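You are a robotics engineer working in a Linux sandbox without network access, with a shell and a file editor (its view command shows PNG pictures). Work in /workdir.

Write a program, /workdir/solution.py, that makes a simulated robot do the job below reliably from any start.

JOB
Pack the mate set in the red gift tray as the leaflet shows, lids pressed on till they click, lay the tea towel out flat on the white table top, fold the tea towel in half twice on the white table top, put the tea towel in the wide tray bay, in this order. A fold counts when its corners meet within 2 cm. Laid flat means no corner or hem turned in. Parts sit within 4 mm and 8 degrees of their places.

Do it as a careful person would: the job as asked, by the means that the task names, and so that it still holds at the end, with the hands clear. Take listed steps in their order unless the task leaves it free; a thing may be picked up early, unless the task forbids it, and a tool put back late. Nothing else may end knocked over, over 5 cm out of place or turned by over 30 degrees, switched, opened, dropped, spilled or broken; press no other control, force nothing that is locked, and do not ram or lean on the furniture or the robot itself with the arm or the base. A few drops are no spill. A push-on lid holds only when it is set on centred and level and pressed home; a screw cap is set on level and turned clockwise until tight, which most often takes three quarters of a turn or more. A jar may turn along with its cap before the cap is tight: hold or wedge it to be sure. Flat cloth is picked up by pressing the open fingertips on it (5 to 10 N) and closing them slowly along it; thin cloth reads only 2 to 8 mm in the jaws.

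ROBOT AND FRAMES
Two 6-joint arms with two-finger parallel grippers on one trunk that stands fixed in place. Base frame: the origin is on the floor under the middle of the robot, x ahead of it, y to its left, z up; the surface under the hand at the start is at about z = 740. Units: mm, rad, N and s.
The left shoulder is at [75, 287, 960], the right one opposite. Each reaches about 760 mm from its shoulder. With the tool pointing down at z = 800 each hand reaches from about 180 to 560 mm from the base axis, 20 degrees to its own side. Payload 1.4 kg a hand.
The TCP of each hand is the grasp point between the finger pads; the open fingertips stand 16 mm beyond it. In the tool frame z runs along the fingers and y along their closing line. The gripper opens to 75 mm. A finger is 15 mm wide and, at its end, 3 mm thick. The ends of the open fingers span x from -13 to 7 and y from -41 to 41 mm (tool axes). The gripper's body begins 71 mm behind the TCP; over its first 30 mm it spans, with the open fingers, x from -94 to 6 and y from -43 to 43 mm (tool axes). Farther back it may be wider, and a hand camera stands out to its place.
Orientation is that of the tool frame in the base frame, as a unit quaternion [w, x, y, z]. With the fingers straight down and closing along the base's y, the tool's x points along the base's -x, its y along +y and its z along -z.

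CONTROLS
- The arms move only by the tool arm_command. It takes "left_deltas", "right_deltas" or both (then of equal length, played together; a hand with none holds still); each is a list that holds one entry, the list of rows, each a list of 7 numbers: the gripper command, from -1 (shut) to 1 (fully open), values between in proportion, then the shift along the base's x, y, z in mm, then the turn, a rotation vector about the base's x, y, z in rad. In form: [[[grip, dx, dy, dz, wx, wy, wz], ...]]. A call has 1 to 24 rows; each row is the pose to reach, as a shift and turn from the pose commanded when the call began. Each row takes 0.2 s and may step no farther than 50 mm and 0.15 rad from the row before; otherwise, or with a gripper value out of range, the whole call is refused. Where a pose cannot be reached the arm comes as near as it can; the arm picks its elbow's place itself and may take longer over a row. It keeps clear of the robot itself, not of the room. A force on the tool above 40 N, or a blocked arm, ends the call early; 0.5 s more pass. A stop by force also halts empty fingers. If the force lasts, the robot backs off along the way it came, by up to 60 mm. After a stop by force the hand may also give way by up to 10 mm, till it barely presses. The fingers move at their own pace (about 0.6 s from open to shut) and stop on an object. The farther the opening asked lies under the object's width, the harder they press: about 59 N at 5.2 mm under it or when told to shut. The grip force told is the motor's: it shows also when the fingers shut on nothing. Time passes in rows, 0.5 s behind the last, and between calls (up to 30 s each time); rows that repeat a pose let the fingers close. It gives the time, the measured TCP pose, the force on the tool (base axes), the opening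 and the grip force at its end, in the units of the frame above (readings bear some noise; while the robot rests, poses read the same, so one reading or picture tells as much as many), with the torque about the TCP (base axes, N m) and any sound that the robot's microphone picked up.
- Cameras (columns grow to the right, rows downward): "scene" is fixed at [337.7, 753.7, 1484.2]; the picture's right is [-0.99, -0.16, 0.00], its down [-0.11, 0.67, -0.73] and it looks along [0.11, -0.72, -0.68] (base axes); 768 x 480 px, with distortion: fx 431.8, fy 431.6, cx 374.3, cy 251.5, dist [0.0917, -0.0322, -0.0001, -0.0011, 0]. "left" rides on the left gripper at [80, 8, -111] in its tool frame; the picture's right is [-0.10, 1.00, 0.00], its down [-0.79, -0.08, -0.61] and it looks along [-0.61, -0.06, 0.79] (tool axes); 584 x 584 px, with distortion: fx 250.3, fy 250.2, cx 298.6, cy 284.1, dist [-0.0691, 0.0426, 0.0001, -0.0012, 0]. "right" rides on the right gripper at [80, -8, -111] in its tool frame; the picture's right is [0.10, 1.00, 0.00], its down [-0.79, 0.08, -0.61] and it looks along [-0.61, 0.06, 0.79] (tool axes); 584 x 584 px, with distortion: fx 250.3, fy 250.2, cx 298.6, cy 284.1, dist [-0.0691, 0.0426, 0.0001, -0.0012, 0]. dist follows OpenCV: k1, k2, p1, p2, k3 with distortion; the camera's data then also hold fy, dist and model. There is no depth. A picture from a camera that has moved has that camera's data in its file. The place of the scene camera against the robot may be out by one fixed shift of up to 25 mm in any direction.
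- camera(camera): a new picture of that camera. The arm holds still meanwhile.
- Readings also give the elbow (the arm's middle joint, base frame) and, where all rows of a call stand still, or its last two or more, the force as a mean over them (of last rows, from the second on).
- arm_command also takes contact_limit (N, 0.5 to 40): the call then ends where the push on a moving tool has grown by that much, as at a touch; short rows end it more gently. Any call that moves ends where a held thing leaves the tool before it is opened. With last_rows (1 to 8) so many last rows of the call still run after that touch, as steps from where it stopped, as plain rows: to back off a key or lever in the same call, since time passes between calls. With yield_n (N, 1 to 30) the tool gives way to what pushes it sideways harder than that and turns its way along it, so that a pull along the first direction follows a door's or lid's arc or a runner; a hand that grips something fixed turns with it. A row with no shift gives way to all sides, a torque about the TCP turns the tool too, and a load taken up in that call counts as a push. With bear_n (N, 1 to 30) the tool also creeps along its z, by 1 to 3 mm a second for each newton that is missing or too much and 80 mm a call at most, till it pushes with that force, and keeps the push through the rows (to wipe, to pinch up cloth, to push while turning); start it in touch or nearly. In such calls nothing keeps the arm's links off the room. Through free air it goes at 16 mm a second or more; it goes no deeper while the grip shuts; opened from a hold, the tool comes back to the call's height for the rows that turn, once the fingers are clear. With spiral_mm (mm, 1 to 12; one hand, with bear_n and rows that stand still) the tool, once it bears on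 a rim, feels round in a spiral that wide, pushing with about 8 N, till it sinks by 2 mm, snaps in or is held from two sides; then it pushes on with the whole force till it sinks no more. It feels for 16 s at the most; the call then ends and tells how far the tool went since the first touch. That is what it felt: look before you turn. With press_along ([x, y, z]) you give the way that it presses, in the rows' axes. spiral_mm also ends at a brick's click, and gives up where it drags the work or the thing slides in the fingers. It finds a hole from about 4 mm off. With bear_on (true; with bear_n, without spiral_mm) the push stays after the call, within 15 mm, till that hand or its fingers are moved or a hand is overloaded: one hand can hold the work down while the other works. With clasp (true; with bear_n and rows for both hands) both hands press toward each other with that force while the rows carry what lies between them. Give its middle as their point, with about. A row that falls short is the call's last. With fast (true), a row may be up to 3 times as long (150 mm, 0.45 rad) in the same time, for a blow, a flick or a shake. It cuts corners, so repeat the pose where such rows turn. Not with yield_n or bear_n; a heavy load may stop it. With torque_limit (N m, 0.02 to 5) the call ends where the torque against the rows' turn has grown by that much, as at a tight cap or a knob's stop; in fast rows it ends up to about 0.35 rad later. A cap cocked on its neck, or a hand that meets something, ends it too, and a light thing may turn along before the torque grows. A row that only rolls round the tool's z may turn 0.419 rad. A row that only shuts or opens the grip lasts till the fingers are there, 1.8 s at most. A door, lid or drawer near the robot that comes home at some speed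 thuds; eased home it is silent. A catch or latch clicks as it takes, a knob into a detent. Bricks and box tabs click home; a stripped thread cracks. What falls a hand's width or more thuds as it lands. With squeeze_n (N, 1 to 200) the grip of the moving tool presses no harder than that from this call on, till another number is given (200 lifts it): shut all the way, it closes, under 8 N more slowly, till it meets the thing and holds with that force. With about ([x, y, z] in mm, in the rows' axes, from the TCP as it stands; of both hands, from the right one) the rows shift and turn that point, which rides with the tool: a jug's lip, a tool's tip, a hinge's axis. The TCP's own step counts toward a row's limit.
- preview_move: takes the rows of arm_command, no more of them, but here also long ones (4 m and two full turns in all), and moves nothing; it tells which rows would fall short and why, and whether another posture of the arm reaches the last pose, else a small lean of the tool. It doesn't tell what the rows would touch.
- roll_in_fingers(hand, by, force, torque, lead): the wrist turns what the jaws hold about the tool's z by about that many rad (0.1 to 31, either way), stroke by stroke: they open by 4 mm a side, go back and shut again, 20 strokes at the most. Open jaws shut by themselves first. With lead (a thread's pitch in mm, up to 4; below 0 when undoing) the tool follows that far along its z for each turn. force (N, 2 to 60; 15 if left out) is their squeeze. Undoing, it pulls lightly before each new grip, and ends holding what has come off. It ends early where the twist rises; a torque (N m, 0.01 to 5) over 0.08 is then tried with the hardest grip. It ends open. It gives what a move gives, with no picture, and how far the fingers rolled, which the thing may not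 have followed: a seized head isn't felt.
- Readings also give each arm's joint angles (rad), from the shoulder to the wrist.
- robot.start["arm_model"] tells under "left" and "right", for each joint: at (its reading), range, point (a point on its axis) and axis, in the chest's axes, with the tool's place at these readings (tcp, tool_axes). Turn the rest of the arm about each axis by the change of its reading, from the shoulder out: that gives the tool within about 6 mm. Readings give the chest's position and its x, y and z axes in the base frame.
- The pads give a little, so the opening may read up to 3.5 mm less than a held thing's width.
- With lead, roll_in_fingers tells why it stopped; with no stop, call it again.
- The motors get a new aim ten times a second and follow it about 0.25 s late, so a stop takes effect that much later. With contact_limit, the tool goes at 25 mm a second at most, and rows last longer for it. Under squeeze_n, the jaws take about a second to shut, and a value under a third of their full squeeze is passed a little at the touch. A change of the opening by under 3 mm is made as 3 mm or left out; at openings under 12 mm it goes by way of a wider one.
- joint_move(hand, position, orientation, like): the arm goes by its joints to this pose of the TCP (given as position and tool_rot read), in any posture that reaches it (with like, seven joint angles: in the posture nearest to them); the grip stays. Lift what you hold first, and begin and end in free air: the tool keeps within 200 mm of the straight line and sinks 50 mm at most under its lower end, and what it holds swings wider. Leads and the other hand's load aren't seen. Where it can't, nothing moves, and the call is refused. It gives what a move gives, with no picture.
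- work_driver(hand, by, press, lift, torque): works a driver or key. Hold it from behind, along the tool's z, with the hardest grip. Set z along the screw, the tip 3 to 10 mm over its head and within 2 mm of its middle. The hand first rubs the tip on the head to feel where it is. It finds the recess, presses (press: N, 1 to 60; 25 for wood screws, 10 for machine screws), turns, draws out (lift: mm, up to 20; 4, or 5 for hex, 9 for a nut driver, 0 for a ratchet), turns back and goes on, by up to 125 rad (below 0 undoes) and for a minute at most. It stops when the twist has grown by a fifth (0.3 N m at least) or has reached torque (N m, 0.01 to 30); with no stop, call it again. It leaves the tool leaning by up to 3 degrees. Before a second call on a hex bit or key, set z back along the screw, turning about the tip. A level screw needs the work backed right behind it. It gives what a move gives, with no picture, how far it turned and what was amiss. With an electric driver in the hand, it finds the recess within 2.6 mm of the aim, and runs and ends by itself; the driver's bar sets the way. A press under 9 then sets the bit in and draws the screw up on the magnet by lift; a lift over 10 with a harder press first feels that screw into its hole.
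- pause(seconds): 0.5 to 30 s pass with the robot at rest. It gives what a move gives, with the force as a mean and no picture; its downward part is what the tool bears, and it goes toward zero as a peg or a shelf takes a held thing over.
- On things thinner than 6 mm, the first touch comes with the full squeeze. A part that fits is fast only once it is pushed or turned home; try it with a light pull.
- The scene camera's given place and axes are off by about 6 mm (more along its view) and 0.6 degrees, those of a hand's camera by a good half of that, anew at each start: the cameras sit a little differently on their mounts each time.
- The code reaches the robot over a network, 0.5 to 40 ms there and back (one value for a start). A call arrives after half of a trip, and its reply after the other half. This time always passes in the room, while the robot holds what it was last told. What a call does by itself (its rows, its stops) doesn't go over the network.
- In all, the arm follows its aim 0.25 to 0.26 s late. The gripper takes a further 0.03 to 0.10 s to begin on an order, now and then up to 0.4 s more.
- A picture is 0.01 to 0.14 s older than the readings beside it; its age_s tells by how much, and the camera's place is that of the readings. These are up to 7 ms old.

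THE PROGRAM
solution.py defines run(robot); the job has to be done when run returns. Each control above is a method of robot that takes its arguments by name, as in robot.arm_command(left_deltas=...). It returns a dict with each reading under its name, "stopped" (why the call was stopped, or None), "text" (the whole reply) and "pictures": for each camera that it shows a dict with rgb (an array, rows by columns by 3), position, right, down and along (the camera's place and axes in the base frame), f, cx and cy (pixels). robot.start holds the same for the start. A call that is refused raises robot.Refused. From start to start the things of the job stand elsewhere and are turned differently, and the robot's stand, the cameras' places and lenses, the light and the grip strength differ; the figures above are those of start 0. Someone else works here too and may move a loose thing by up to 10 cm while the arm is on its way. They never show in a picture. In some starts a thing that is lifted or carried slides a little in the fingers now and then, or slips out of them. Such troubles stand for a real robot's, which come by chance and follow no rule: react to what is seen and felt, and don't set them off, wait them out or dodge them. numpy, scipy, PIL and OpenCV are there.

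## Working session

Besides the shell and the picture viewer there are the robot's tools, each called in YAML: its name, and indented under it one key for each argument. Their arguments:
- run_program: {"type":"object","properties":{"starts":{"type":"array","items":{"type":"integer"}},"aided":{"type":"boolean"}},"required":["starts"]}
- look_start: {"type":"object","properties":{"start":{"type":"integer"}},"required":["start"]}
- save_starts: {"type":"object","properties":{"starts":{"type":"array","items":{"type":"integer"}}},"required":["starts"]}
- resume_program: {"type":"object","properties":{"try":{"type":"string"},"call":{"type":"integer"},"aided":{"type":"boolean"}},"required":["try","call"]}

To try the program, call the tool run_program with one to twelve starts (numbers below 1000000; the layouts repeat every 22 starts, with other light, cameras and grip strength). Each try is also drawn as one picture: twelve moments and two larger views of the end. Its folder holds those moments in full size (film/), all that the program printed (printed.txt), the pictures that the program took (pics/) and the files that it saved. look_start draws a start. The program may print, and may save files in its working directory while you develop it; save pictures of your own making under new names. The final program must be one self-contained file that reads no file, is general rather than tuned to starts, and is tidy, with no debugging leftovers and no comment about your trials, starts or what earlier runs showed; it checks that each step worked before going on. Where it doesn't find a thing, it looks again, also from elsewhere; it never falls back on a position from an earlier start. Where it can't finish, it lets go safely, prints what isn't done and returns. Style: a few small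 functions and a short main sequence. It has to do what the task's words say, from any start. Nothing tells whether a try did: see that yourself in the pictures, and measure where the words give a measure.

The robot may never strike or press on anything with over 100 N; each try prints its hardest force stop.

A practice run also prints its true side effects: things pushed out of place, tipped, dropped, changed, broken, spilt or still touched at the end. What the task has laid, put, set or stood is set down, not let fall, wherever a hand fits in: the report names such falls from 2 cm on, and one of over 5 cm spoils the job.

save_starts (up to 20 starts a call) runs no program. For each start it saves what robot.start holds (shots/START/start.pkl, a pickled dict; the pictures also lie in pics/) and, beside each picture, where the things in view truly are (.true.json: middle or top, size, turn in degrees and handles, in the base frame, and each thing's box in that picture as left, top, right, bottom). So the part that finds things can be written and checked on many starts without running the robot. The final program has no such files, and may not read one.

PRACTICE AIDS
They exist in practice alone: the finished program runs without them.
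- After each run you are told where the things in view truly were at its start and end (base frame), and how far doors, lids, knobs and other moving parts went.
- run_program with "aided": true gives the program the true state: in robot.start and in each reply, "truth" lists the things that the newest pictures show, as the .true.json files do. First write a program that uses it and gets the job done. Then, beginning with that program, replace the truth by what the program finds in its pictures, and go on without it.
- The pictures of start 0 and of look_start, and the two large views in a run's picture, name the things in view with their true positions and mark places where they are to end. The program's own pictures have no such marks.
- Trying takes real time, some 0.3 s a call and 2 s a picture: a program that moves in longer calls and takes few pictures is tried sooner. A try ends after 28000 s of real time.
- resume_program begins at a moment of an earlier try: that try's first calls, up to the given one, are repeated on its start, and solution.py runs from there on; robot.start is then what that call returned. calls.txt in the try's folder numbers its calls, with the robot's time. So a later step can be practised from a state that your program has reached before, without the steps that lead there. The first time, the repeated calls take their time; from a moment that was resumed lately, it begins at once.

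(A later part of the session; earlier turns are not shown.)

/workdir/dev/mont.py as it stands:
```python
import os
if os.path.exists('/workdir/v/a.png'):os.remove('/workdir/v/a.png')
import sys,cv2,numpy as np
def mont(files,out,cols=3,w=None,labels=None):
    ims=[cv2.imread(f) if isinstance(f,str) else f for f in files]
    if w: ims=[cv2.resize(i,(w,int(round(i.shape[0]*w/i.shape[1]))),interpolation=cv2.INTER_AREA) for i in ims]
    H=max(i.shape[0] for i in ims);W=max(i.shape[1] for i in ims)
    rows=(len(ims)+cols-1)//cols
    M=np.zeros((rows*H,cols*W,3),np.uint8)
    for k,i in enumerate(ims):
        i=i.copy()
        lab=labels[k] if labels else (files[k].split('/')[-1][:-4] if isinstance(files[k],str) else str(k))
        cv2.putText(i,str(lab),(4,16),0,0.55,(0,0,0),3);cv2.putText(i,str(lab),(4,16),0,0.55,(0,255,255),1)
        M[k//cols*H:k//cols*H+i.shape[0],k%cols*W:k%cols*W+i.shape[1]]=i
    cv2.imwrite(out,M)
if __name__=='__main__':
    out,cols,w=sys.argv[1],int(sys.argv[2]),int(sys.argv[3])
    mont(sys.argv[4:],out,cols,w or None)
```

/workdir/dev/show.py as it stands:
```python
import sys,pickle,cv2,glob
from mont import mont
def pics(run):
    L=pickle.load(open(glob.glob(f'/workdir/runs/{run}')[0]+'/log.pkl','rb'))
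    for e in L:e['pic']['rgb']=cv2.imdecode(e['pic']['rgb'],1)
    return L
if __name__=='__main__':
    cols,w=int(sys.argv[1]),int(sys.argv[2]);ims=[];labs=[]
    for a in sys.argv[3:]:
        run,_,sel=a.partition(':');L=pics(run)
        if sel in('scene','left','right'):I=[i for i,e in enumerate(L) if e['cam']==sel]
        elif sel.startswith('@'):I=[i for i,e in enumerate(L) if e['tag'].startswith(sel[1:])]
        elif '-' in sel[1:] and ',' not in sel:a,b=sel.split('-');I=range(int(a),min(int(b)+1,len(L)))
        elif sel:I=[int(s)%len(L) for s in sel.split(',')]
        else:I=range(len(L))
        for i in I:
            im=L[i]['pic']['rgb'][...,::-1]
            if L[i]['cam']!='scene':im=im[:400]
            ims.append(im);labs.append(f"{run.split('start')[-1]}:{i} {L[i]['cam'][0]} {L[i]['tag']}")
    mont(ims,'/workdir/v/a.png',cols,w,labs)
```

View /workdir/v/a.png

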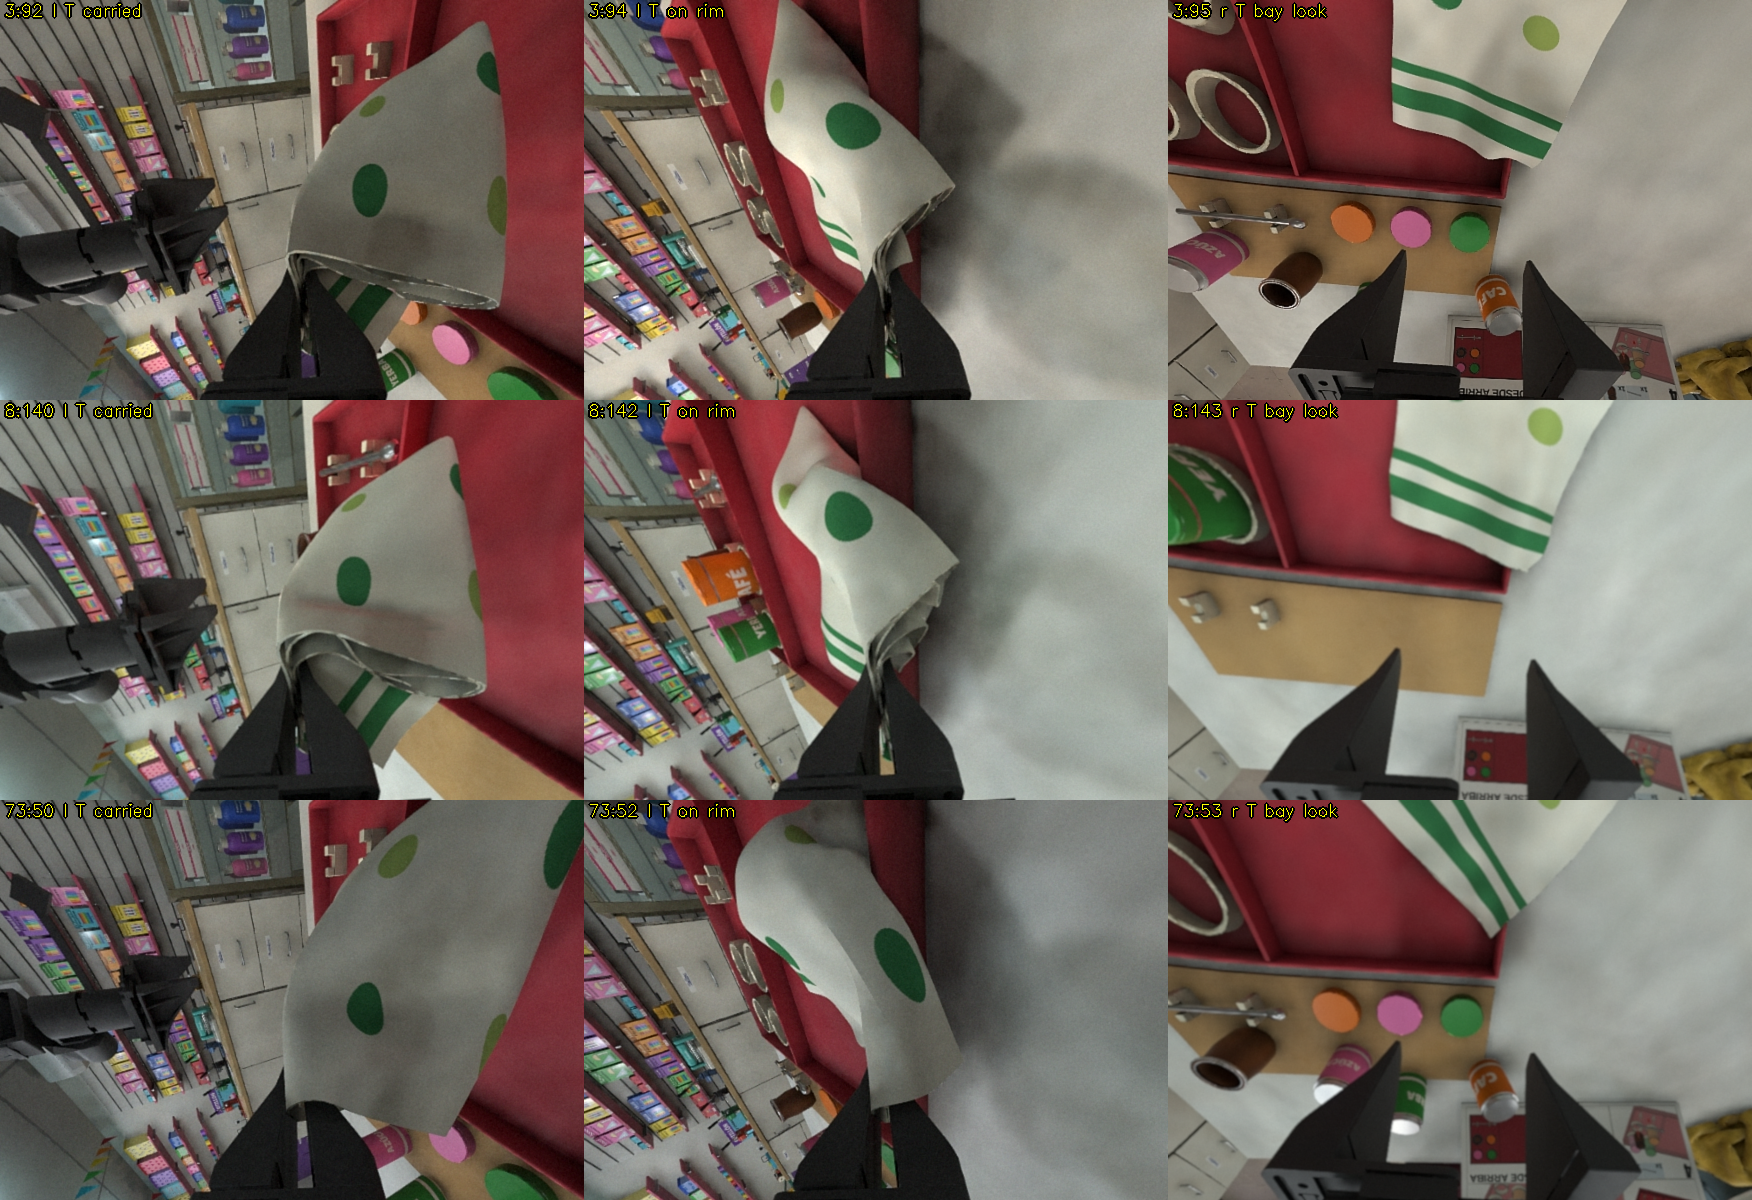

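```bash
cd /workdir/dev; for s in 31 1 76 73 8 11; do echo == $s; grep -a '^PIC' ../runs/053_start$s/log.txt | grep -E 'turned|under|held' | cut -c1-160| head -11 | tail -9; done
```

```text
== 31
PIC 63 left T turned [[443, 568, 744], [453, 566, 741], [441, 577, 741], [449, 562, 747]] 0.27 765.0
PIC 64 left T turned [[440, 591, 739], [451, 589, 737], [439, 595, 725], [447, 587, 746]] 0.25 764.0
PIC 65 left T turned [[439, 594, 732], [451, 591, 728], [438, 595, 716], [446, 593, 741]] 0.25 764.0
PIC 66 left T under [[438, 554, 744], [450, 552, 741], [438, 563, 741], [445, 549, 748]] 0.26 765.0
PIC 67 left T held [[439, 559, 744], [451, 555, 743], [439, 567, 741], [445, 555, 747]] 0.26 764.0
PIC 68 left T under [[439, 559, 744], [451, 555, 743], [439, 567, 741], [444, 555, 748]] 0.26 764.0
PIC 69 left T held [[439, 559, 744], [451, 555, 743], [439, 567, 741], [444, 555, 748]] 0.26 764.0
PIC 70 left T under [[439, 559, 744], [451, 555, 743], [439, 567, 741], [444, 555, 748]] 0.26 764.0
PIC 71 left T held [[439, 559, 744], [451, 555, 743], [439, 567, 741], [444, 555, 748]] 0.26 764.0
== 1
PIC 44 left T turned [[448, 570, 744], [456, 562, 743], [449, 575, 741], [453, 566, 747]] 0.26 769.0
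PIC 45 left T turned [[447, 598, 738], [456, 590, 739], [448, 597, 725], [452, 594, 743]] 0.25 769.0
PIC 46 left T turned [[446, 598, 732], [455, 591, 736], [446, 597, 722], [451, 596, 741]] 0.25 769.0
PIC 47 left T turned [[445, 597, 726], [454, 590, 729], [445, 597, 716], [450, 599, 737]] 0.25 769.0
PIC 48 left T under [[449, 562, 744], [458, 553, 743], [450, 566, 741], [453, 558, 747]] 0.25 769.0
PIC 49 left T held [[451, 562, 745], [459, 553, 743], [452, 566, 741], [455, 558, 747]] 0.26 769.0
PIC 50 left T under [[451, 562, 744], [459, 553, 743], [452, 566, 741], [455, 558, 747]] 0.26 769.0
PIC 51 left T held [[451, 562, 744], [459, 553, 743], [452, 566, 741], [455, 558, 747]] 0.26 769.0
PIC 52 left T under [[451, 562, 744], [459, 553, 743], [452, 566, 741], [455, 558, 747]] 0.26 769.0
== 76
PIC 133 left T turned [[451, 519, 742], [440, 516, 742], [434, 520, 741], [451, 517, 748]] 0.26 759.0
PIC 134 left T turned [[449, 545, 737], [438, 541, 737], [431, 541, 727], [448, 545, 743]] 0.27 759.0
PIC 135 left T turned [[448, 546, 735], [437, 543, 736], [430, 542, 726], [447, 547, 742]] 0.27 759.0
PIC 136 left T turned [[447, 547, 735], [436, 543, 735], [430, 542, 726], [447, 547, 742]] 0.27 759.0
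PIC 137 left T turned [[445, 547, 726], [435, 544, 727], [428, 542, 720], [445, 550, 734]] 0.26 759.0
PIC 138 left T under [[445, 506, 741], [435, 502, 741], [428, 506, 741], [444, 505, 747]] 0.26 760.0
PIC 139 left T held [[447, 510, 741], [437, 507, 742], [430, 511, 741], [447, 510, 748]] 0.27 759.0
PIC 140 left T under [[441, 505, 741], [431, 501, 742], [430, 506, 741], [440, 504, 747]] 0.26 761.0
PIC 141 left T held [[444, 506, 741], [433, 503, 742], [431, 507, 741], [444, 505, 747]] 0.26 760.0
== 73
PIC 37 left T under [[409, 644, 726], [455, 175, 746], [460, 177, 741], [411, 642, 723]] 0.51 750.0
PIC 38 left T held [[410, 648, 764], [454, 178, 746], [459, 180, 741], [408, 652, 750]] 0.5 774.0
PIC 43 left T turned [[467, 618, 743], [457, 618, 742], [455, 620, 741], [461, 619, 746]] 0.26 760.0
PIC 44 left T turned [[465, 644, 727], [456, 643, 725], [455, 640, 719], [460, 646, 728]] 0.26 757.0
PIC 45 left T turned [[464, 641, 717], [454, 640, 716], [453, 633, 709], [458, 643, 718]] 0.23 757.0
PIC 46 left T turned [[465, 638, 710], [454, 637, 709], [454, 630, 706], [459, 641, 711]] 0.23 757.0
PIC 47 left T turned [[465, 639, 708], [454, 638, 707], [454, 630, 704], [459, 642, 709]] 0.22 757.0
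PIC 48 left T under [[466, 635, 739], [455, 635, 738], [455, 635, 733], [460, 636, 742]] 0.25 757.0
PIC 49 left T held [[461, 652, 749], [452, 649, 748], [450, 649, 743], [453, 654, 754]] 0.24 790.0
== 8
PIC 127 left T under [[412, 540, 741], [440, 77, 744], [435, 71, 741], [408, 547, 740]] 0.51 757.0
PIC 128 left T held [[413, 542, 759], [440, 77, 744], [435, 71, 741], [410, 544, 760]] 0.51 771.0
PIC 133 left T turned [[461, 519, 742], [455, 523, 741], [460, 516, 741], [458, 518, 744]] 0.26 756.0
PIC 134 left T turned [[460, 545, 728], [454, 545, 724], [459, 537, 724], [456, 545, 731]] 0.25 756.0
PIC 135 left T turned [[460, 546, 726], [454, 544, 722], [459, 537, 723], [456, 546, 728]] 0.25 756.0
PIC 136 left T turned [[457, 546, 717], [452, 542, 713], [457, 537, 715], [453, 546, 719]] 0.24 756.0
PIC 137 left T turned [[456, 543, 711], [450, 538, 708], [456, 534, 709], [452, 543, 714]] 0.24 756.0
PIC 138 left T under [[462, 526, 744], [457, 525, 742], [462, 523, 741], [457, 524, 746]] 0.26 755.0
PIC 139 left T held [[462, 551, 755], [457, 549, 754], [461, 547, 749], [456, 550, 758]] 0.25 781.0
== 11
PIC 48 left T under [[409, 642, 727], [434, 175, 743], [436, 188, 741], [400, 644, 717]] 0.5 758.0
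PIC 49 left T held [[411, 651, 750], [433, 177, 743], [435, 190, 741], [398, 657, 748]] 0.5 774.0
PIC 54 left T turned [[452, 618, 741], [438, 610, 741], [426, 613, 741], [456, 607, 743]] 0.26 765.0
PIC 55 left T turned [[451, 651, 736], [439, 641, 736], [426, 639, 727], [456, 641, 742]] 0.26 761.0
PIC 56 left T under [[459, 589, 741], [445, 583, 741], [433, 588, 741], [461, 578, 742]] 0.27 765.0
PIC 57 left T held [[461, 594, 741], [446, 588, 741], [434, 593, 741], [463, 584, 743]] 0.27 764.0
PIC 58 left T under [[452, 610, 741], [438, 602, 741], [426, 607, 741], [449, 608, 743]] 0.27 760.0
PIC 59 left T held [[452, 630, 741], [438, 622, 742], [426, 626, 741], [450, 628, 744]] 0.27 765.0
PIC 104 left T under [[455, 178, 744], [409, 646, 732], [405, 644, 716], [419, 189, 741]] 0.51 754.0
```

```bash
cd /workdir/dev; cat > m5.py <<'E'
"""m5.py cols width run,.. tag,..  [nth]  -> nth occurrence of each tag"""
import sys
from show import *
cols,w=int(sys.argv[1]),int(sys.argv[2]);ims=[];labs=[]
for run in sys.argv[3].split(','):
    L=pics(run.replace('_','_start'))
    for tag in sys.argv[4].split(','):
        cam=None;n=0
        if '#' in tag:tag,n=tag.split('#');n=int(n)
        if '/' in tag:tag,cam=tag.split('/')
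        I=[i for i,e in enumerate(L) if e['tag'].replace('T ','').startswith(tag) and (e['cam']!='scene')!=(cam=='s') and (cam in(None,'s') or e['cam'][0]==cam)]
        if len(I)<=max(n,0):ims.append(__import__('numpy').zeros((400,584,3),'uint8'));labs.append('');continue
        e=L[I[n]];im=e['pic']['rgb'][...,::-1]
        ims.append(im[:400] if e['cam']!='scene' else im);labs.append(f"{run.split('_')[-1]}:{I[n]} {e['cam'][0]} {e['tag']}")
mont(ims,'/workdir/v/a.png',cols,w,labs)
E
python3 m5.py 4 450 053_11,053_31,053_66,053_8,053_50 "held,arc low,arc laid,fold2 done"
```

```text
(no output)
```

View /workdir/v/a.png

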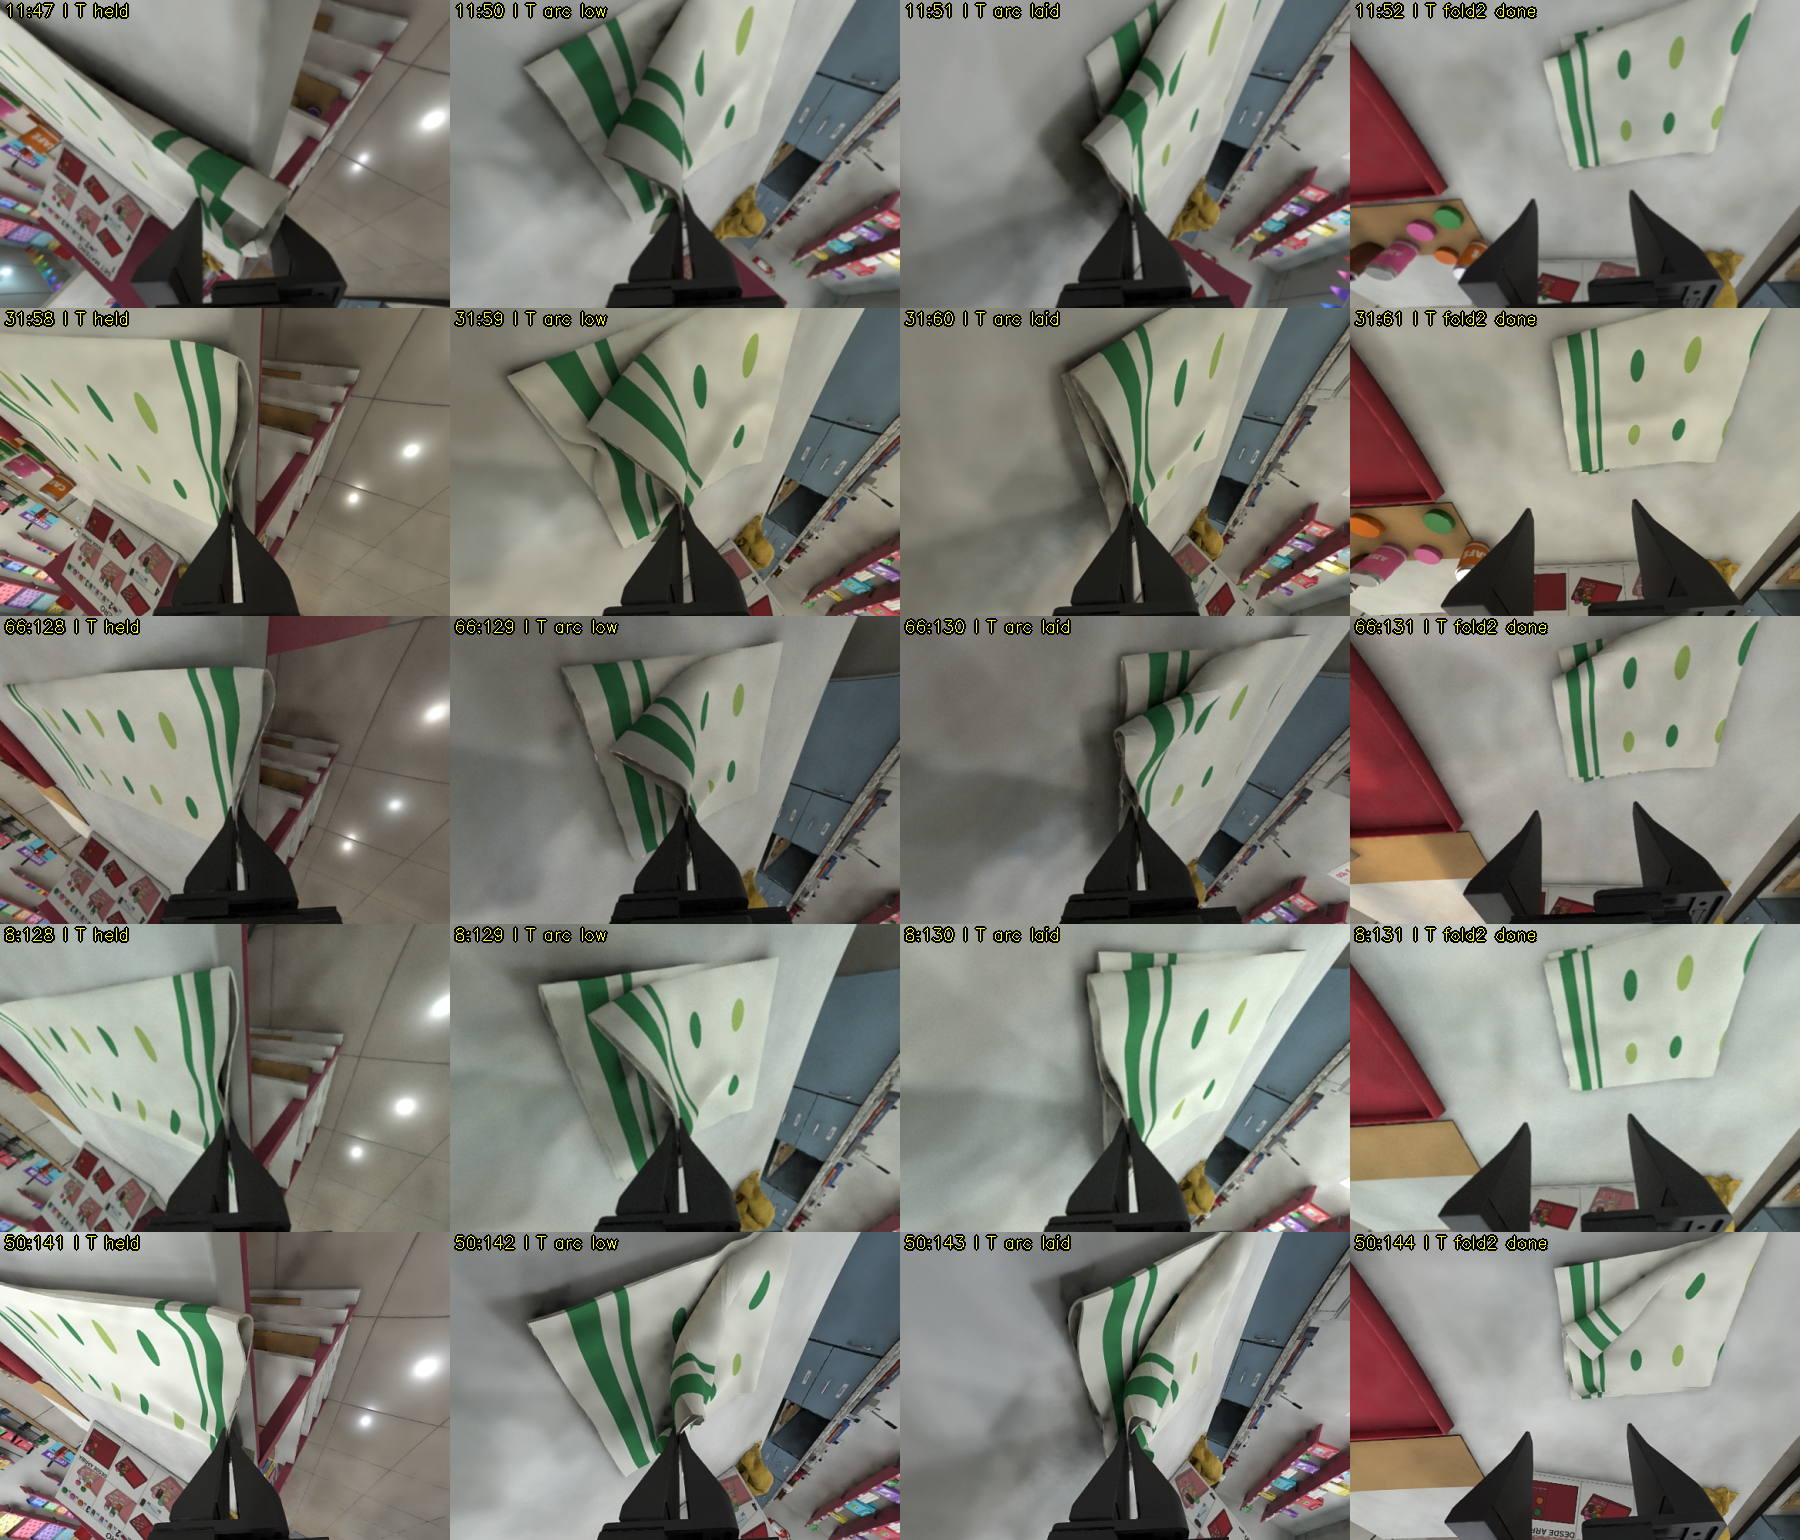

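```bash
cd /workdir/runs; for s in 66 31 8 76; do echo == $s; awk '/T aim/{f=1} f{print} /T fold2 done/{if(f)exit}' 053_start$s/log.txt | cut -c1-190 | grep -v '^under'| tail -n +3; done
```

```text
== 66
  t643.7 r1295 l n22 [311.1 536.9 742.4] e [ 2.8 -0.6  5. ] [-0.1 -0.   0.3] F [ 2.3  2.6 -0.7] op 74.9  
  t645.1 r1297 l n4 [312.8 509.7 742.4] e [-0.2 -1.5 -2.5] [-0.3  0.5 -0. ] F [ 1.8  2.1 -1.3] op 74.9  
PIC 127 left T under [[395, 545, 734], [434, 75, 749], [440, 81, 741], [384, 550, 726]] 0.51 759.0
  t647.7 r1306 l n10 [311.3 534.3 769.3] e [3.7 0.9 4. ] [ 0.2 -0.4  0.1] F [-1.6 -3.   0.4] op 2.6  
RESULT held 2.6 35 4 depth 17 yaw 4
PIC 128 left T held [[398, 547, 766], [431, 81, 749], [437, 86, 741], [386, 552, 771]] 0.5 779.0
  t653.1 r1324 l n32 [345.1 207.9 898.4] e [-1.7  0.1 -0.9] [-0.6  0.4  0.2] F [-1.7  2.1 -0.9] op 2.6  
  t655.2 r1332 l n32 [353.2 106.5 814.1] e [ 2.3 -2.2  0.2] [-0.2 -0.3 -0.1] F [-3.2  3.8 -0.1] op 2.6  
PIC 129 left T arc low [[433, 97, 795], [431, 80, 749], [437, 86, 741], [422, 94, 802]] 0.26 818.0
  t657.2 r1341 l n7 [355.9  69.1 772. ] e [-3.4  4.7 -0.3] [0.6 0.9 0.1] F [-2.3  3.3  0.5] op 2.6  
  t658.5 r1344 l n4 [355.9  69.1 772. ] e [-0.7  2.1 -2. ] [1.  0.3 0. ] F [ 2.9 -3.3 -1.3] op 2.6  
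PIC 130 left T arc laid [[436, 71, 767], [432, 80, 749], [438, 86, 741], [424, 65, 772]] 0.26 779.0
RESULT laid2 03:[12,6,-5] 12:[-6,-6,8] 32:[-14,-21,31] max 40
  t660.1 r1351 l n6 [355.8  35.4 810.3] e [  0.8  11.4 -26.7] [-1.4 -1.2  0.1] F [-3.1  4.4  0.5] op 27.8  
    >> ['left hand out of reach, approached as far as the arm can: row 5 (row 5: joint 4 at its end (1 is at the should']
  t662.3 r1353 l n8 [352.5  50.3 916.3] e [0.8 1.9 1.6] [0.2 0.5 0.2] F [ 2.5 -3.1  0.5] op 27.8  
  t664.6 r1355 l n9 [386.8  95.4 952. ] e [-1.2 -0.7 -0.9] [ 0.1 -0.4 -0. ] F [-3.6  2.2 -1.4] op 74.9  
PIC 131 left T fold2 done [[439, 69, 742], [434, 79, 743], [438, 86, 741], [426, 59, 743]] 0.26 765.0
== 31
  t397.2 r1007 l n21 [312.6 577.8 748.7] e [-0.4  1.7 -2.2] [0.5 0.4 0.4] F [ 0.8  2.4 -0.7] op 74.5  
  t398.5 r1010 l n4 [312.8 553.5 748.7] e [-0.3  0.5 -1.2] [-0.1  0.   0.3] F [ 0.9  2.8 -0.5] op 74.5  
PIC 57 left T under [[408, 589, 736], [436, 116, 743], [446, 129, 741], [400, 599, 729]] 0.51 759.0
  t401.0 r1019 l n10 [312.6 578.2 770.2] e [2.2 2.  5.8] [ 0.2 -0.5  0.1] F [-1.1 -4.4  0.3] op 2.4  
RESULT held 2.4 35 16 depth 14 yaw 1
PIC 58 left T held [[407, 589, 752], [436, 116, 743], [446, 129, 741], [398, 599, 754]] 0.51 772.0
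  t406.4 r1041 l n32 [340.1 248.3 899.3] e [-1.5 -0.2 -1.1] [-0.7  0.3  0.2] F [-2.4  1.7 -0.7] op 2.4  
  t408.5 r1051 l n32 [347.8 145.5 814.9] e [ 1.1 -0.8  0.1] [-0.4 -0.  -0.2] F [-2.1  3.5  0.9] op 2.4  
PIC 59 left T arc low [[424, 142, 765], [436, 116, 743], [446, 129, 741], [420, 142, 777]] 0.26 811.0
  t410.5 r1059 l n7 [350.6 107.5 772.7] e [-0.9  0.4  0.6] [ 0.3 -0.2  0.3] F [-2.4  3.   0.9] op 2.4  
PIC 60 left T arc laid [[436, 126, 744], [436, 116, 741], [446, 129, 741], [429, 119, 746]] 0.26 769.0
RESULT laid2 03:[7,7,-2] 12:[-10,-13,0] 32:[-17,-10,5] max 20
  t412.3 r1066 l n6 [350.1  70.9 815.3] e [ -0.3   7.8 -18.4] [ 0.3 -0.  -0.4] F [-3.1  4.6  0.1] op 28.1  
    >> ['left hand out of reach, approached as far as the arm can: row 6 (row 6: joint 4 at its end (1 is at the should']
  t414.4 r1067 l n8 [345.8  81.8 930.2] e [-3.1  2.7 -9.7] [1.  1.4 0.3] F [ 2.6 -2.2 -0.7] op 28.1  
  t416.9 r1069 l n10 [383.1 137.8 952. ] e [0.8 0.8 2.4] [-0.2 -0.3  0.4] F [-2.3  0.3 -1.3] op 75.0  
PIC 61 left T fold2 done [[436, 126, 744], [436, 116, 741], [446, 129, 741], [431, 120, 748]] 0.26 766.0
== 8
  t618.9 r1353 l n21 [312.1 539.4 745.9] e [1.  1.4 4.5] [0.1 0.1 0.1] F [0.9 1.8 0.3] op 74.9  
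  t620.2 r1356 l n4 [312.5 514.  745.9] e [-2.4 -2.7 -6.3] [-0.4  0.8  0.1] F [ 0.9  2.7 -1.6] op 74.9  
  t621.1 r1358 l n2 [312.5 514.  745.9] e [0.7 0.8 0.5] [-0.  -0.6  0.1] F [-0.2 -2.1 -1.5] op 74.9  
PIC 127 left T under [[412, 540, 741], [440, 77, 744], [435, 71, 741], [408, 547, 740]] 0.51 757.0
  t623.7 r1367 l n10 [312.1 538.7 769.3] e [3.9 2.  4.6] [ 0.7 -0.7 -0. ] F [-1.2 -2.8  1.5] op 2.6  
RESULT held 2.6 35 4 depth 15 yaw 1
PIC 128 left T held [[413, 542, 759], [440, 77, 744], [435, 71, 741], [410, 544, 760]] 0.51 771.0
  t629.1 r1389 l n32 [338.  211.9 898.4] e [-1.2 -1.2 -1.8] [-0.9 -0.1  0.4] F [-1.5  1.5 -1.2] op 2.6  
  t631.2 r1398 l n32 [343.9 110.  814.1] e [ 0.  -0.9  0.8] [-0.2 -0.2  0.2] F [-2.9  4.   0.4] op 2.6  
PIC 129 left T arc low [[427, 90, 779], [440, 77, 744], [435, 71, 741], [422, 97, 781]] 0.26 812.0
  t633.2 r1407 l n7 [345.8  72.4 772. ] e [-1.3  0.7 -0.8] [ 0.8  0.4 -0. ] F [-2.5  4.5 -0.6] op 2.6  
PIC 130 left T arc laid [[436, 68, 753], [440, 77, 744], [435, 71, 741], [432, 72, 756]] 0.26 774.0
RESULT laid2 03:[4,-4,-3] 12:[5,6,3] 32:[-3,1,15] max 15
  t634.9 r1414 l n6 [344.2  37.7 811.5] e [  0.6  15.  -25.4] [-0.8 -0.8 -0.3] F [ 0.7  0.1 -0.2] op 27.5  
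    >> ['left hand out of reach, approached as far as the arm can: row 5 (row 5: joint 4 at its end (1 is at the should']
  t637.0 r1416 l n8 [341.3  55.7 918.6] e [-1.1  2.  -4.6] [0.5 0.6 0.2] F [ 0.7  0.3 -0.7] op 27.5  
  t639.3 r1418 l n9 [376.6 100.6 952. ] e [-0.2 -0.8  3.3] [-0.2 -0.2  0. ] F [-6.   3.2 -1.9] op 74.9  
PIC 131 left T fold2 done [[437, 69, 742], [440, 77, 741], [435, 71, 741], [435, 72, 744]] 0.26 757.0
== 76
  t685.4 r1544 l n22 [314.3 535.7 743.8] e [4.3 3.1 3. ] [ 0.5 -0.4  0.3] F [-0.2  1.7 -0.2] op 74.9  
  t686.4 r1545 l n2 [314.3 535.7 743.8] e [-0.9 -0.6 -2.4] [ 0.1 -0.2 -0.1] F [ 1.3  2.3 -0.5] op 74.9  
  t687.7 r1547 l n4 [314.4 509.2 743.8] e [-0.9 -1.1 -2.2] [-0.2  0.7  0.2] F [ 1.4  3.6 -0.9] op 74.9  
PIC 127 left T under [[410, 540, 737], [435, 68, 744], [439, 76, 741], [407, 543, 724]] 0.51 747.0
  t690.3 r1558 l n10 [314.3 533.9 769.3] e [1.9 0.1 3.7] [ 0.  -0.4  0.3] F [-2.1 -3.2  1.5] op 2.3  
RESULT held 2.3 35 4 depth 17 yaw 0
PIC 128 left T held [[411, 544, 762], [433, 74, 744], [437, 82, 741], [406, 552, 757]] 0.49 779.0
  t695.7 r1581 l n32 [337.9 205.6 898.4] e [-1.1 -1.  -2.8] [-0.9  0.  -0. ] F [-2.2  2.5 -0.5] op 2.7  
  t697.8 r1589 l n32 [343.4 103.7 814.1] e [1.  1.1 1.1] [-0.1 -0.3  0.1] F [-2.7  3.9  0.2] op 2.7  
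PIC 129 left T arc low [[428, 89, 787], [433, 74, 744], [437, 82, 741], [429, 93, 793]] 0.26 816.0
  t699.8 r1600 l n7 [345.1  66.2 772. ] e [-2.2  1.7 -1. ] [0.9 0.5 0.2] F [-2.6  3.6  0.6] op 2.7  
PIC 130 left T arc laid [[434, 62, 759], [433, 74, 744], [437, 82, 741], [432, 64, 765]] 0.26 776.0
RESULT laid2 03:[2,-2,-6] 12:[-4,-8,3] 32:[-5,-18,24] max 30
  t701.1 r1607 l n6 [342.6  32.  812.2] e [  1.5  23.1 -31.3] [-0.6 -0.9 -0.2] F [-4.6  5.3  0.7] op 28.5  
    >> ['left hand out of reach, approached as far as the arm can: row 4 (row 4: joint 4 at its end (1 is at the should']
  t703.3 r1611 l n8 [340.1  58.5 913.8] e [-2.8  2.2 -2.6] [0.9 1.3 0. ] F [ 1.4 -1.9 -0.3] op 28.5  
  t705.6 r1613 l n9 [377.   93.3 952. ] e [-0.4 -0.2  2.2] [-0.7 -0.5  0.6] F [-2.3  1.4 -1.1] op 74.9  
PIC 131 left T fold2 done [[437, 63, 741], [434, 74, 742], [438, 82, 741], [435, 62, 748]] 0.26 759.0
```

```bash
cd /workdir/dev; for s in 8 73 3 11 16 66; do awk '/RESULT PACKED/{f=1} f&&/^PIC/{print $2,$3,$4,$5; if(++n>=6)exit}' ../runs/053_start$s/log.txt | tr '\n' ';'; echo; done
```

```text
145 left T overview;146 left T overview;147 left T overview;148 left T overview;149 scene high [[330,;150 scene drawn [[357,;
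56 left T overview;57 left T overview;58 left T overview;59 left T overview;60 scene high [[314,;61 scene drawn [[320,;
97 left T overview;98 left T overview;99 left T overview;100 left T overview;101 scene high [[322,;102 scene drawn [[349,;
67 left T overview;68 left T overview;69 left T overview;70 left T overview;71 scene high [[326,;72 scene drawn [[263,;
148 left T overview;149 left T overview;150 left T overview;151 left T overview;152 scene high [[375,;153 scene drawn [[363,;
142 left T overview;143 left T overview;144 left T overview;145 left T overview;146 scene high [[326,;147 scene drawn [[386,;
```

```bash
cd /workdir/dev; python3 show.py 3 584 053_start8:148 053_start73:59 053_start3:100 053_start11:70 053_start16:151 053_start66:145
```

```text
(no output)
```

View /workdir/v/a.png

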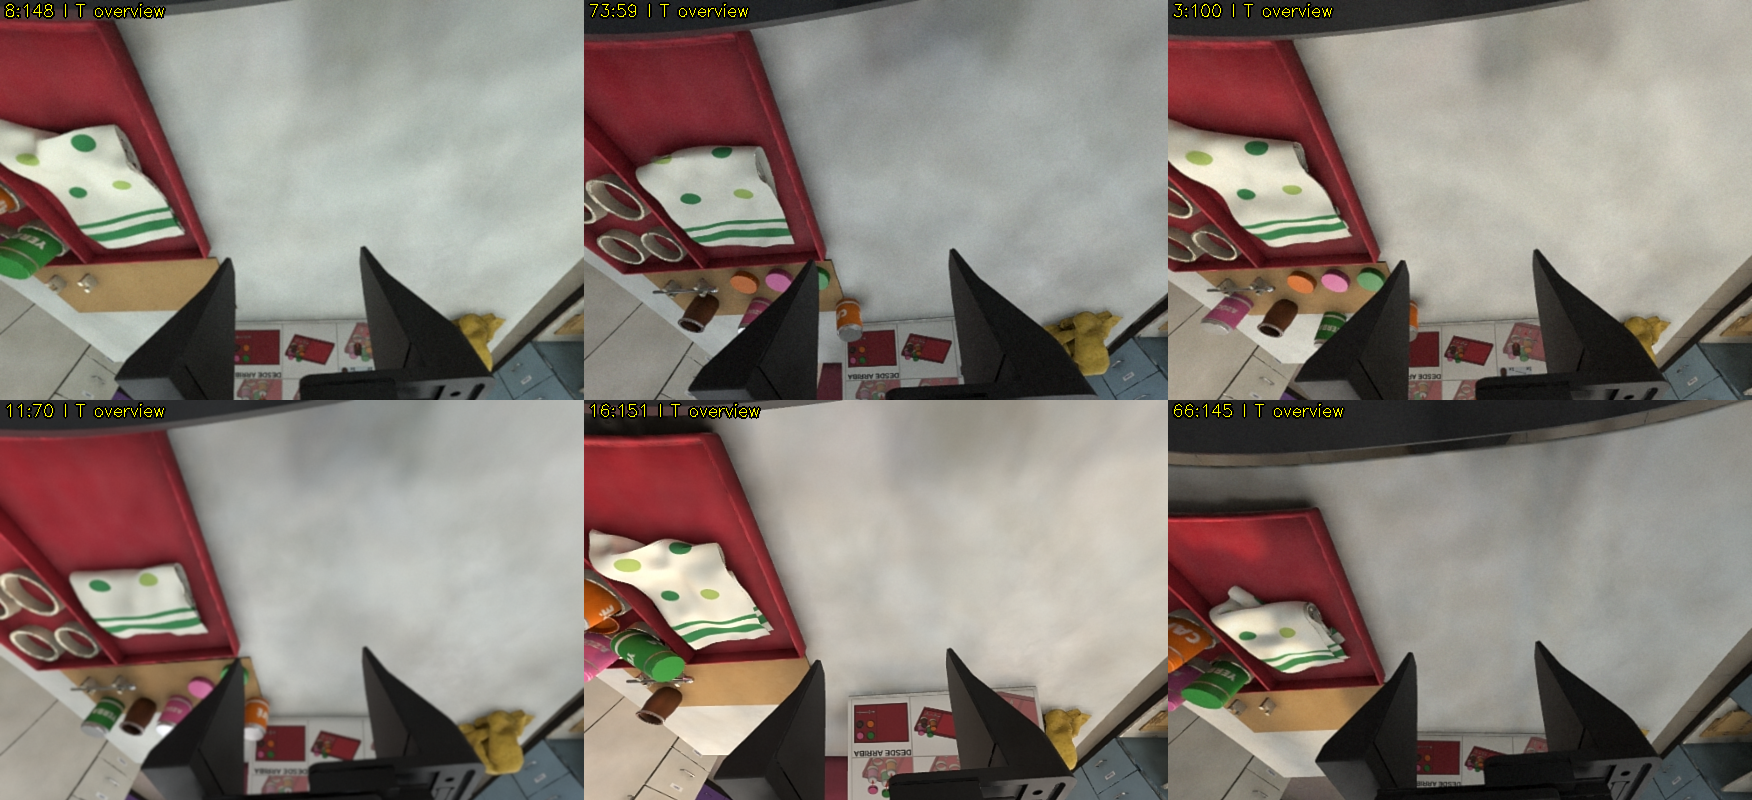

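```bash
cd /workdir; grep -l -i crease src/x*.py src/fold_v*.py
```

```text
src/x12.py
src/x13.py
src/x29.py
src/fold_v2.py
src/fold_v3.py
```

```bash
cd /workdir; cat src/x12.py src/x13.py src/x29.py; grep -n -i -B2 -A12 crease src/fold_v3.py | head -70; for r in runs/0[0-4]*; do grep -a -l -i 'crease' $r/log.txt 2>/dev/null; done | tr '\n' ' '
```

```text
def apart(a, b):
    return (cdist(placed(a, HAND_BALLS[:, :3]), placed(b, HAND_BALLS[:, :3])) - HAND_BALLS[:, 3] - HAND_BALLS[:, 3:]).min()
def main(robot):
    L, R = Arm(robot, 'left'), Arm(robot, 'right')
    def rows(arm, poses):
        o = forward(arm.q + arm.lag); return [[[1.0, *map(float, pose[0] - arm.foot - o[0]), *map(float, turn_vector(pose[1] @ o[1].T))] for pose in poses]]
    p = crease_poses([L, R], 330, 15, np.array([400, 120, 900.]), 60)
    travel({a: [p[a]] for a in p})
    def check(name, span, tilt, way):
        P = [crease_poses([L, R], span, tilt, *w) for w in way]
        r = robot.preview_move(right_deltas=rows(R, [p[R] for p in P]), left_deltas=rows(L, [p[L] for p in P]))
        say(name, 'apart', [round(apart(p[L], p[R])) for p in P], 'base', round(min(off_base(p[a]) for p in P for a in p)), r['text'][:260].replace('\n', ' '))
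        say('    lean', *[[round(np.degrees(length(turn_vector(p[a][1] @ facing(w[1], -a.side * tilt).T)))) for p, w in zip(P, way)] for a in (R, L)])
    for yc, th in product((150, 182), (18, 24)):
        C = np.array([375, yc, 742.])
        up, down = fold_way(np.array([380, yc + 36, 742.]), 90, C + 86 * toward(th), 90 + th, -172, 30)
        check(f'f1 {yc} {th}', 430, 0, up + down)
        for tilt, ye, yaw in ((24, 110, 85),):
            up, down = fold_way(C, th, np.array([310, ye, 742.]), yaw, 230, 25)
            check(f'f2 {yc} {tilt} {ye} {yaw}', 124, tilt, [(C + 60 * UP, th), (C, th)] + up + down)
    for yaw, lean, x in product((90, 105), (25, 32, 40), (260, 280, 300)):
        pose = tip_at(np.array([x + 22, 100, 754.]), turn(toward(yaw) * np.radians(-lean)) @ facing(yaw))
        say(yaw, lean, x, R.reaches(*pose), round(off_base(pose)), robot.preview_move(right_deltas=rows(R, [pose]))['text'][:100])

def rel(): c = corners(); return (c - c.mean(0)).round().astype(int).tolist()
def strip_pose(b):
    R = b.right; cs = report(b, 'fold1'); c = corners() + b.d; c = c[np.argsort(c[:, 1])]
    two = [corner_near([k for k in cs if k[1][0, 1] > 0], e.mean(0), 40) or (at(e.mean(0), CLOTH), about(2, np.pi / 2) @ about(0, np.pi)) for e in (c[:2], c[2:])]
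    pose = along_hem(*two); TAG[0] = 'T fold aim'
    return by_dots(look_down(b, R, placed(pose, [230, 70, 0]), facing(20)), pose, [230, 85, 0], CLOTH + 4) or pose
def second(b, gap, push):
    L, R = b.left, b.right; pose = strip_pose(b); before = corners()
    yaw = wrap(heading(pose[1][:, 1]), 180); mid = placed(pose, [230, 86, 0]); span = 122
    high = crease_poses([L, R], span + 60, 24, mid + 130 * UP, yaw)
    travel({L: [(high[L][0] + [0, 120, 0], high[L][1])], R: [high[R]]}, 40, 20); travel({L: [high[L]]}, 30, 20)
    spots = {a: (mid + a.side * span / 2 * toward(yaw), facing(yaw, -a.side * 24)) for a in (R, L)}
    ok = pinch(spots, gap, push); TAG[0] = 'T pinched'; View(R); View(L); say('MID2', gap, push, mid, yaw, R.opening, L.opening, (corners() - before)[:, :2].tolist())
    crease(b, spots, 24, np.array([310, 110, 0.]), 85, 230, 25); report(b, 'fold2')
    return np.array([310, 110, CLOTH])
def transport(b, p, lean):
    R = b.right; TAG[0] = 'T packet'; look_down(b, R, p + [60, 0, 0], facing(85)); c = corners().mean(0) + b.d
    u = toward(-5); p = p + u * ((c - p) @ u - 228) + 18 * u
    f = turn(toward(85) * np.radians(-lean)) @ facing(85); R.gap = 44; low = tip_at(p, f)[0] + (22 * np.sin(np.radians(lean)) + 1) * UP; rows = lambda ys: {R: [(low + y * u + z * UP, f) for y, z in ys]}
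    travel(rows([(-20, 70), (-25, 12)]), 30, 4); play(rows([(-25, 3), (-22, 0), (-15, 0), (-5, 0), (5, 0), (12, 0), (12, 0)]), pushes=[0, 1, 1, 1, 1, 1, 1])
    TAG[0] = 'T scooped'; View(R)
    g = np.r_[np.linspace(40, 12, 6), [0] * 5]; k = np.radians(lean)
    play(rows([(12 - (44 - w) / 2 * np.cos(k) * 0.5, -(44 - w) / 2 * np.sin(k) * 0.8) for w in np.maximum(g, 12)]), {R: g})
    if R.opening > 25: fingers({R: 0})
    say('MID3', R.opening, R.grip); View(R); say('RESULT pinched', rel())
    t = tips(R); F = {R: facing(90)}; sweep({R: [t + [25, 0, 60]]}, {R: f}, 20); sweep({R: [t + [120, 0, 200], t + [130, -20, 275]]}, F, 20)
    bay = placed(b.tray, BAY); way = [[bay[0] + 112 - d, bay[1], TABLE + 8 + h] for d, h in taut_way(215, 20)]
    sweep({R: [[380, bay[1] + 60, 1030], at(way[0], 1030), way[0], way[0]]}, F, 20); scene('bay hang'); say('RESULT bayhang', rel())
    sweep({R: way[1:4]}, F, 15); sweep({R: way[4:]}, {R: about(1, np.radians(20)) @ F[R]}, 15)
    fingers({R: 36}); release([R], 36); TAG[0] = 'T bay'; look_down(b, R, bay, facing(0), 230); c = corners()
    say('RESULT bay', rel(), TRUTH['tea towel']['top_z'], c.mean(0) + b.d - bay)
def main(robot):
    b = fresh(robot); N = [0, 1, 2, 3, 4, 5, 6, 7, 8, 10, 11, 12].index(start_no())
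    V.update(swings=[(24, 60), (60,), (40,)][N % 3], film=N in (0, 1, 8, 10), lays=4); say('variant', V)
    four = spread(b); scene('flat')
    first_fold(b, four)
    p = second(b, *[(72, 16), (62, 12)][N % 2])
    transport(b, p, 30)
def main(robot):
    b = fresh(robot); BENCH.append(b); N = start_no()
    V.update(lays=3, cheat=True, aside=[0, 18][N % 2], side=['hems', 'crease'][N // 2 % 2], heap=N % 3 > 0); say('RESULT variant', V)
    end = second_fold(b, first_fold(b, spread(b, V['heap'])))
    draw_into_bay(b, lay_on_rim(b, take_packet(b, end)))
    scene('end')
12-
13-
14:def crease_poses(tilts, span, middle, yaw):
15:    """Poses of the hands at both ends of a crease. They lean along it by their tilts, and about it as reach demands."""
16-    poses = {}
17-    for arm, tilt in tilts.items():
18-        point, frame = middle + arm.side * span / 2 * toward(yaw), facing(yaw, tilt)
19-        options = [tip_at(point, turn(toward(yaw) * np.radians(lean)) @ frame) for lean in sorted(range(-75, 76, 3), key=abs)]
20-        fits = (pose for pose in options if arm.reaches(*pose, 0.03) and off_base(pose) > 0)
21-        poses[arm] = next(fits, None) or tip_at(point, arm.leaned(options[0][0], frame))
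22-    return poses
23-
24-
25-def carry(tilts, span, way, step):
26:    """Takes a crease along a way of (middle, yaw)."""
27:    poses = [crease_poses(tilts, span, *stop) for stop in way]
28-    return travel({arm: [pose[arm] for pose in poses] for arm in tilts}, step, 12)
29-
30-
31-def fold_way(start, start_yaw, end, yaw, size, drag):
32:    """The way up into the hang, and the way down onto the table with the crease leading. A size below 0 leads away."""
33-    back, size = toward(yaw - 90) * np.sign(size), abs(size)
34-    down = [(at(end, TABLE + height) + distance * back, yaw) for distance, height in taut_way(size, drag)]
35-    top, middle = TABLE + size + 25, at([400, end[1]], 0)
36-    up = [(at(start + (middle - start) * share, TABLE + size * rise), start_yaw + (yaw - start_yaw) * share)
37-          for share, rise in ((0, 0.25), (0.15, 0.6), (0.5, 1.0))]
38-    return up + [(at(middle, top), yaw), (at(down[0][0], top), yaw), down[0]], down[1:]
39-
40-
41:def crease(bench, tilts, end, yaw, size, drag):
42-    """Lifts the pinched towel and draws it down doubled."""
43-    ends = {arm: tips(arm) for arm in tilts}
44-    across = ends[bench.left] - ends[bench.right]
45-    up, down = fold_way(sum(ends.values()) / 2, heading(across), end, yaw, size, drag)
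46-    carry(tilts, length(across) - 2, up + up[-1:] * 2, 20)
47-    scene('fold hang')  #D
48-    carry(tilts, length(across) - 2, down, 15)
49-    scene('fold laid')  #D
50-    fingers({arm: 46 for arm in tilts})
51-    lead = 14 * toward(yaw + 90) * np.sign(size)
52-    travel({arm: [(arm.point + lead + z * UP, arm.frame) for z in (15, 60)] for arm in tilts}, 15, 30)
53-    travel({arm: [(arm.point + 70 * arm.side * toward(yaw) + 60 * UP, arm.frame)] for arm in tilts}, 30, 30)
--
84-    if not pinch(spots, 44):
85-        raise Trouble("the towel's middle could not be pinched")
86:    crease(bench, {left: 0, right: 0}, at([385, max(150, bench.tray_edge + 275)], 0) + 86 * toward(20), 110, -HALF[1], 35)
87-    return top_corner(bench, 110, -1)
88-
89-
90-def second_fold(bench, corner):
91-    """Lifts the strip by both ends of its middle line, turns it and draws it down doubled. Returns its top corner."""
92-    left, right, span = bench.left, bench.right, 134
93-    spot = [HALF[0], HALF[1] / 2, 0]
94-    corner = aim(bench, right, corner, spot, 20, CLOTH + 4)
95-    middle, yaw = placed(corner, spot), heading(corner[1][:, 1])
96-    lean = np.clip(24 + 0.3 * (middle[0] - 375), 16, 34)
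97-    tilts = {left: lean - 42, right: lean}
98:    poses = crease_poses(tilts, span, middle + 45 * UP, yaw)
99-    travel({left: [(poses[left][0] + [0, 140, z], poses[left][1]) for z in (60, 0)],
100-            right: [(poses[right][0] + [20, -20, 50], poses[right][1]), poses[right]]}, 40, 20)
101-    before = corners()  #D
102-    held = pinch({arm: (middle + arm.side * span / 2 * toward(yaw), facing(yaw, tilt)) for arm, tilt in tilts.items()}, *V['pinch2'], above=45)
103-    TAG[0] = 'T pinched'; View(right); View(left); say('MID2', middle, yaw, right.opening, left.opening, (corners() - before)[:, :2].tolist())  #D
104-    if not held:
105-        raise Trouble("the strip's middle could not be pinched")
106:    crease(bench, tilts, np.array([310, 110, 0]), 85, HALF[0], 25)
107-    return top_corner(bench, 175, -1)
108-
109-
110-def scoop(bench, corner):
runs/049_start38/log.txt runs/049_start39/log.txt runs/049_start42/log.txt runs/049_start43/log.txt runs/049_start46/log.txt runs/049_start47/log.txt 
```

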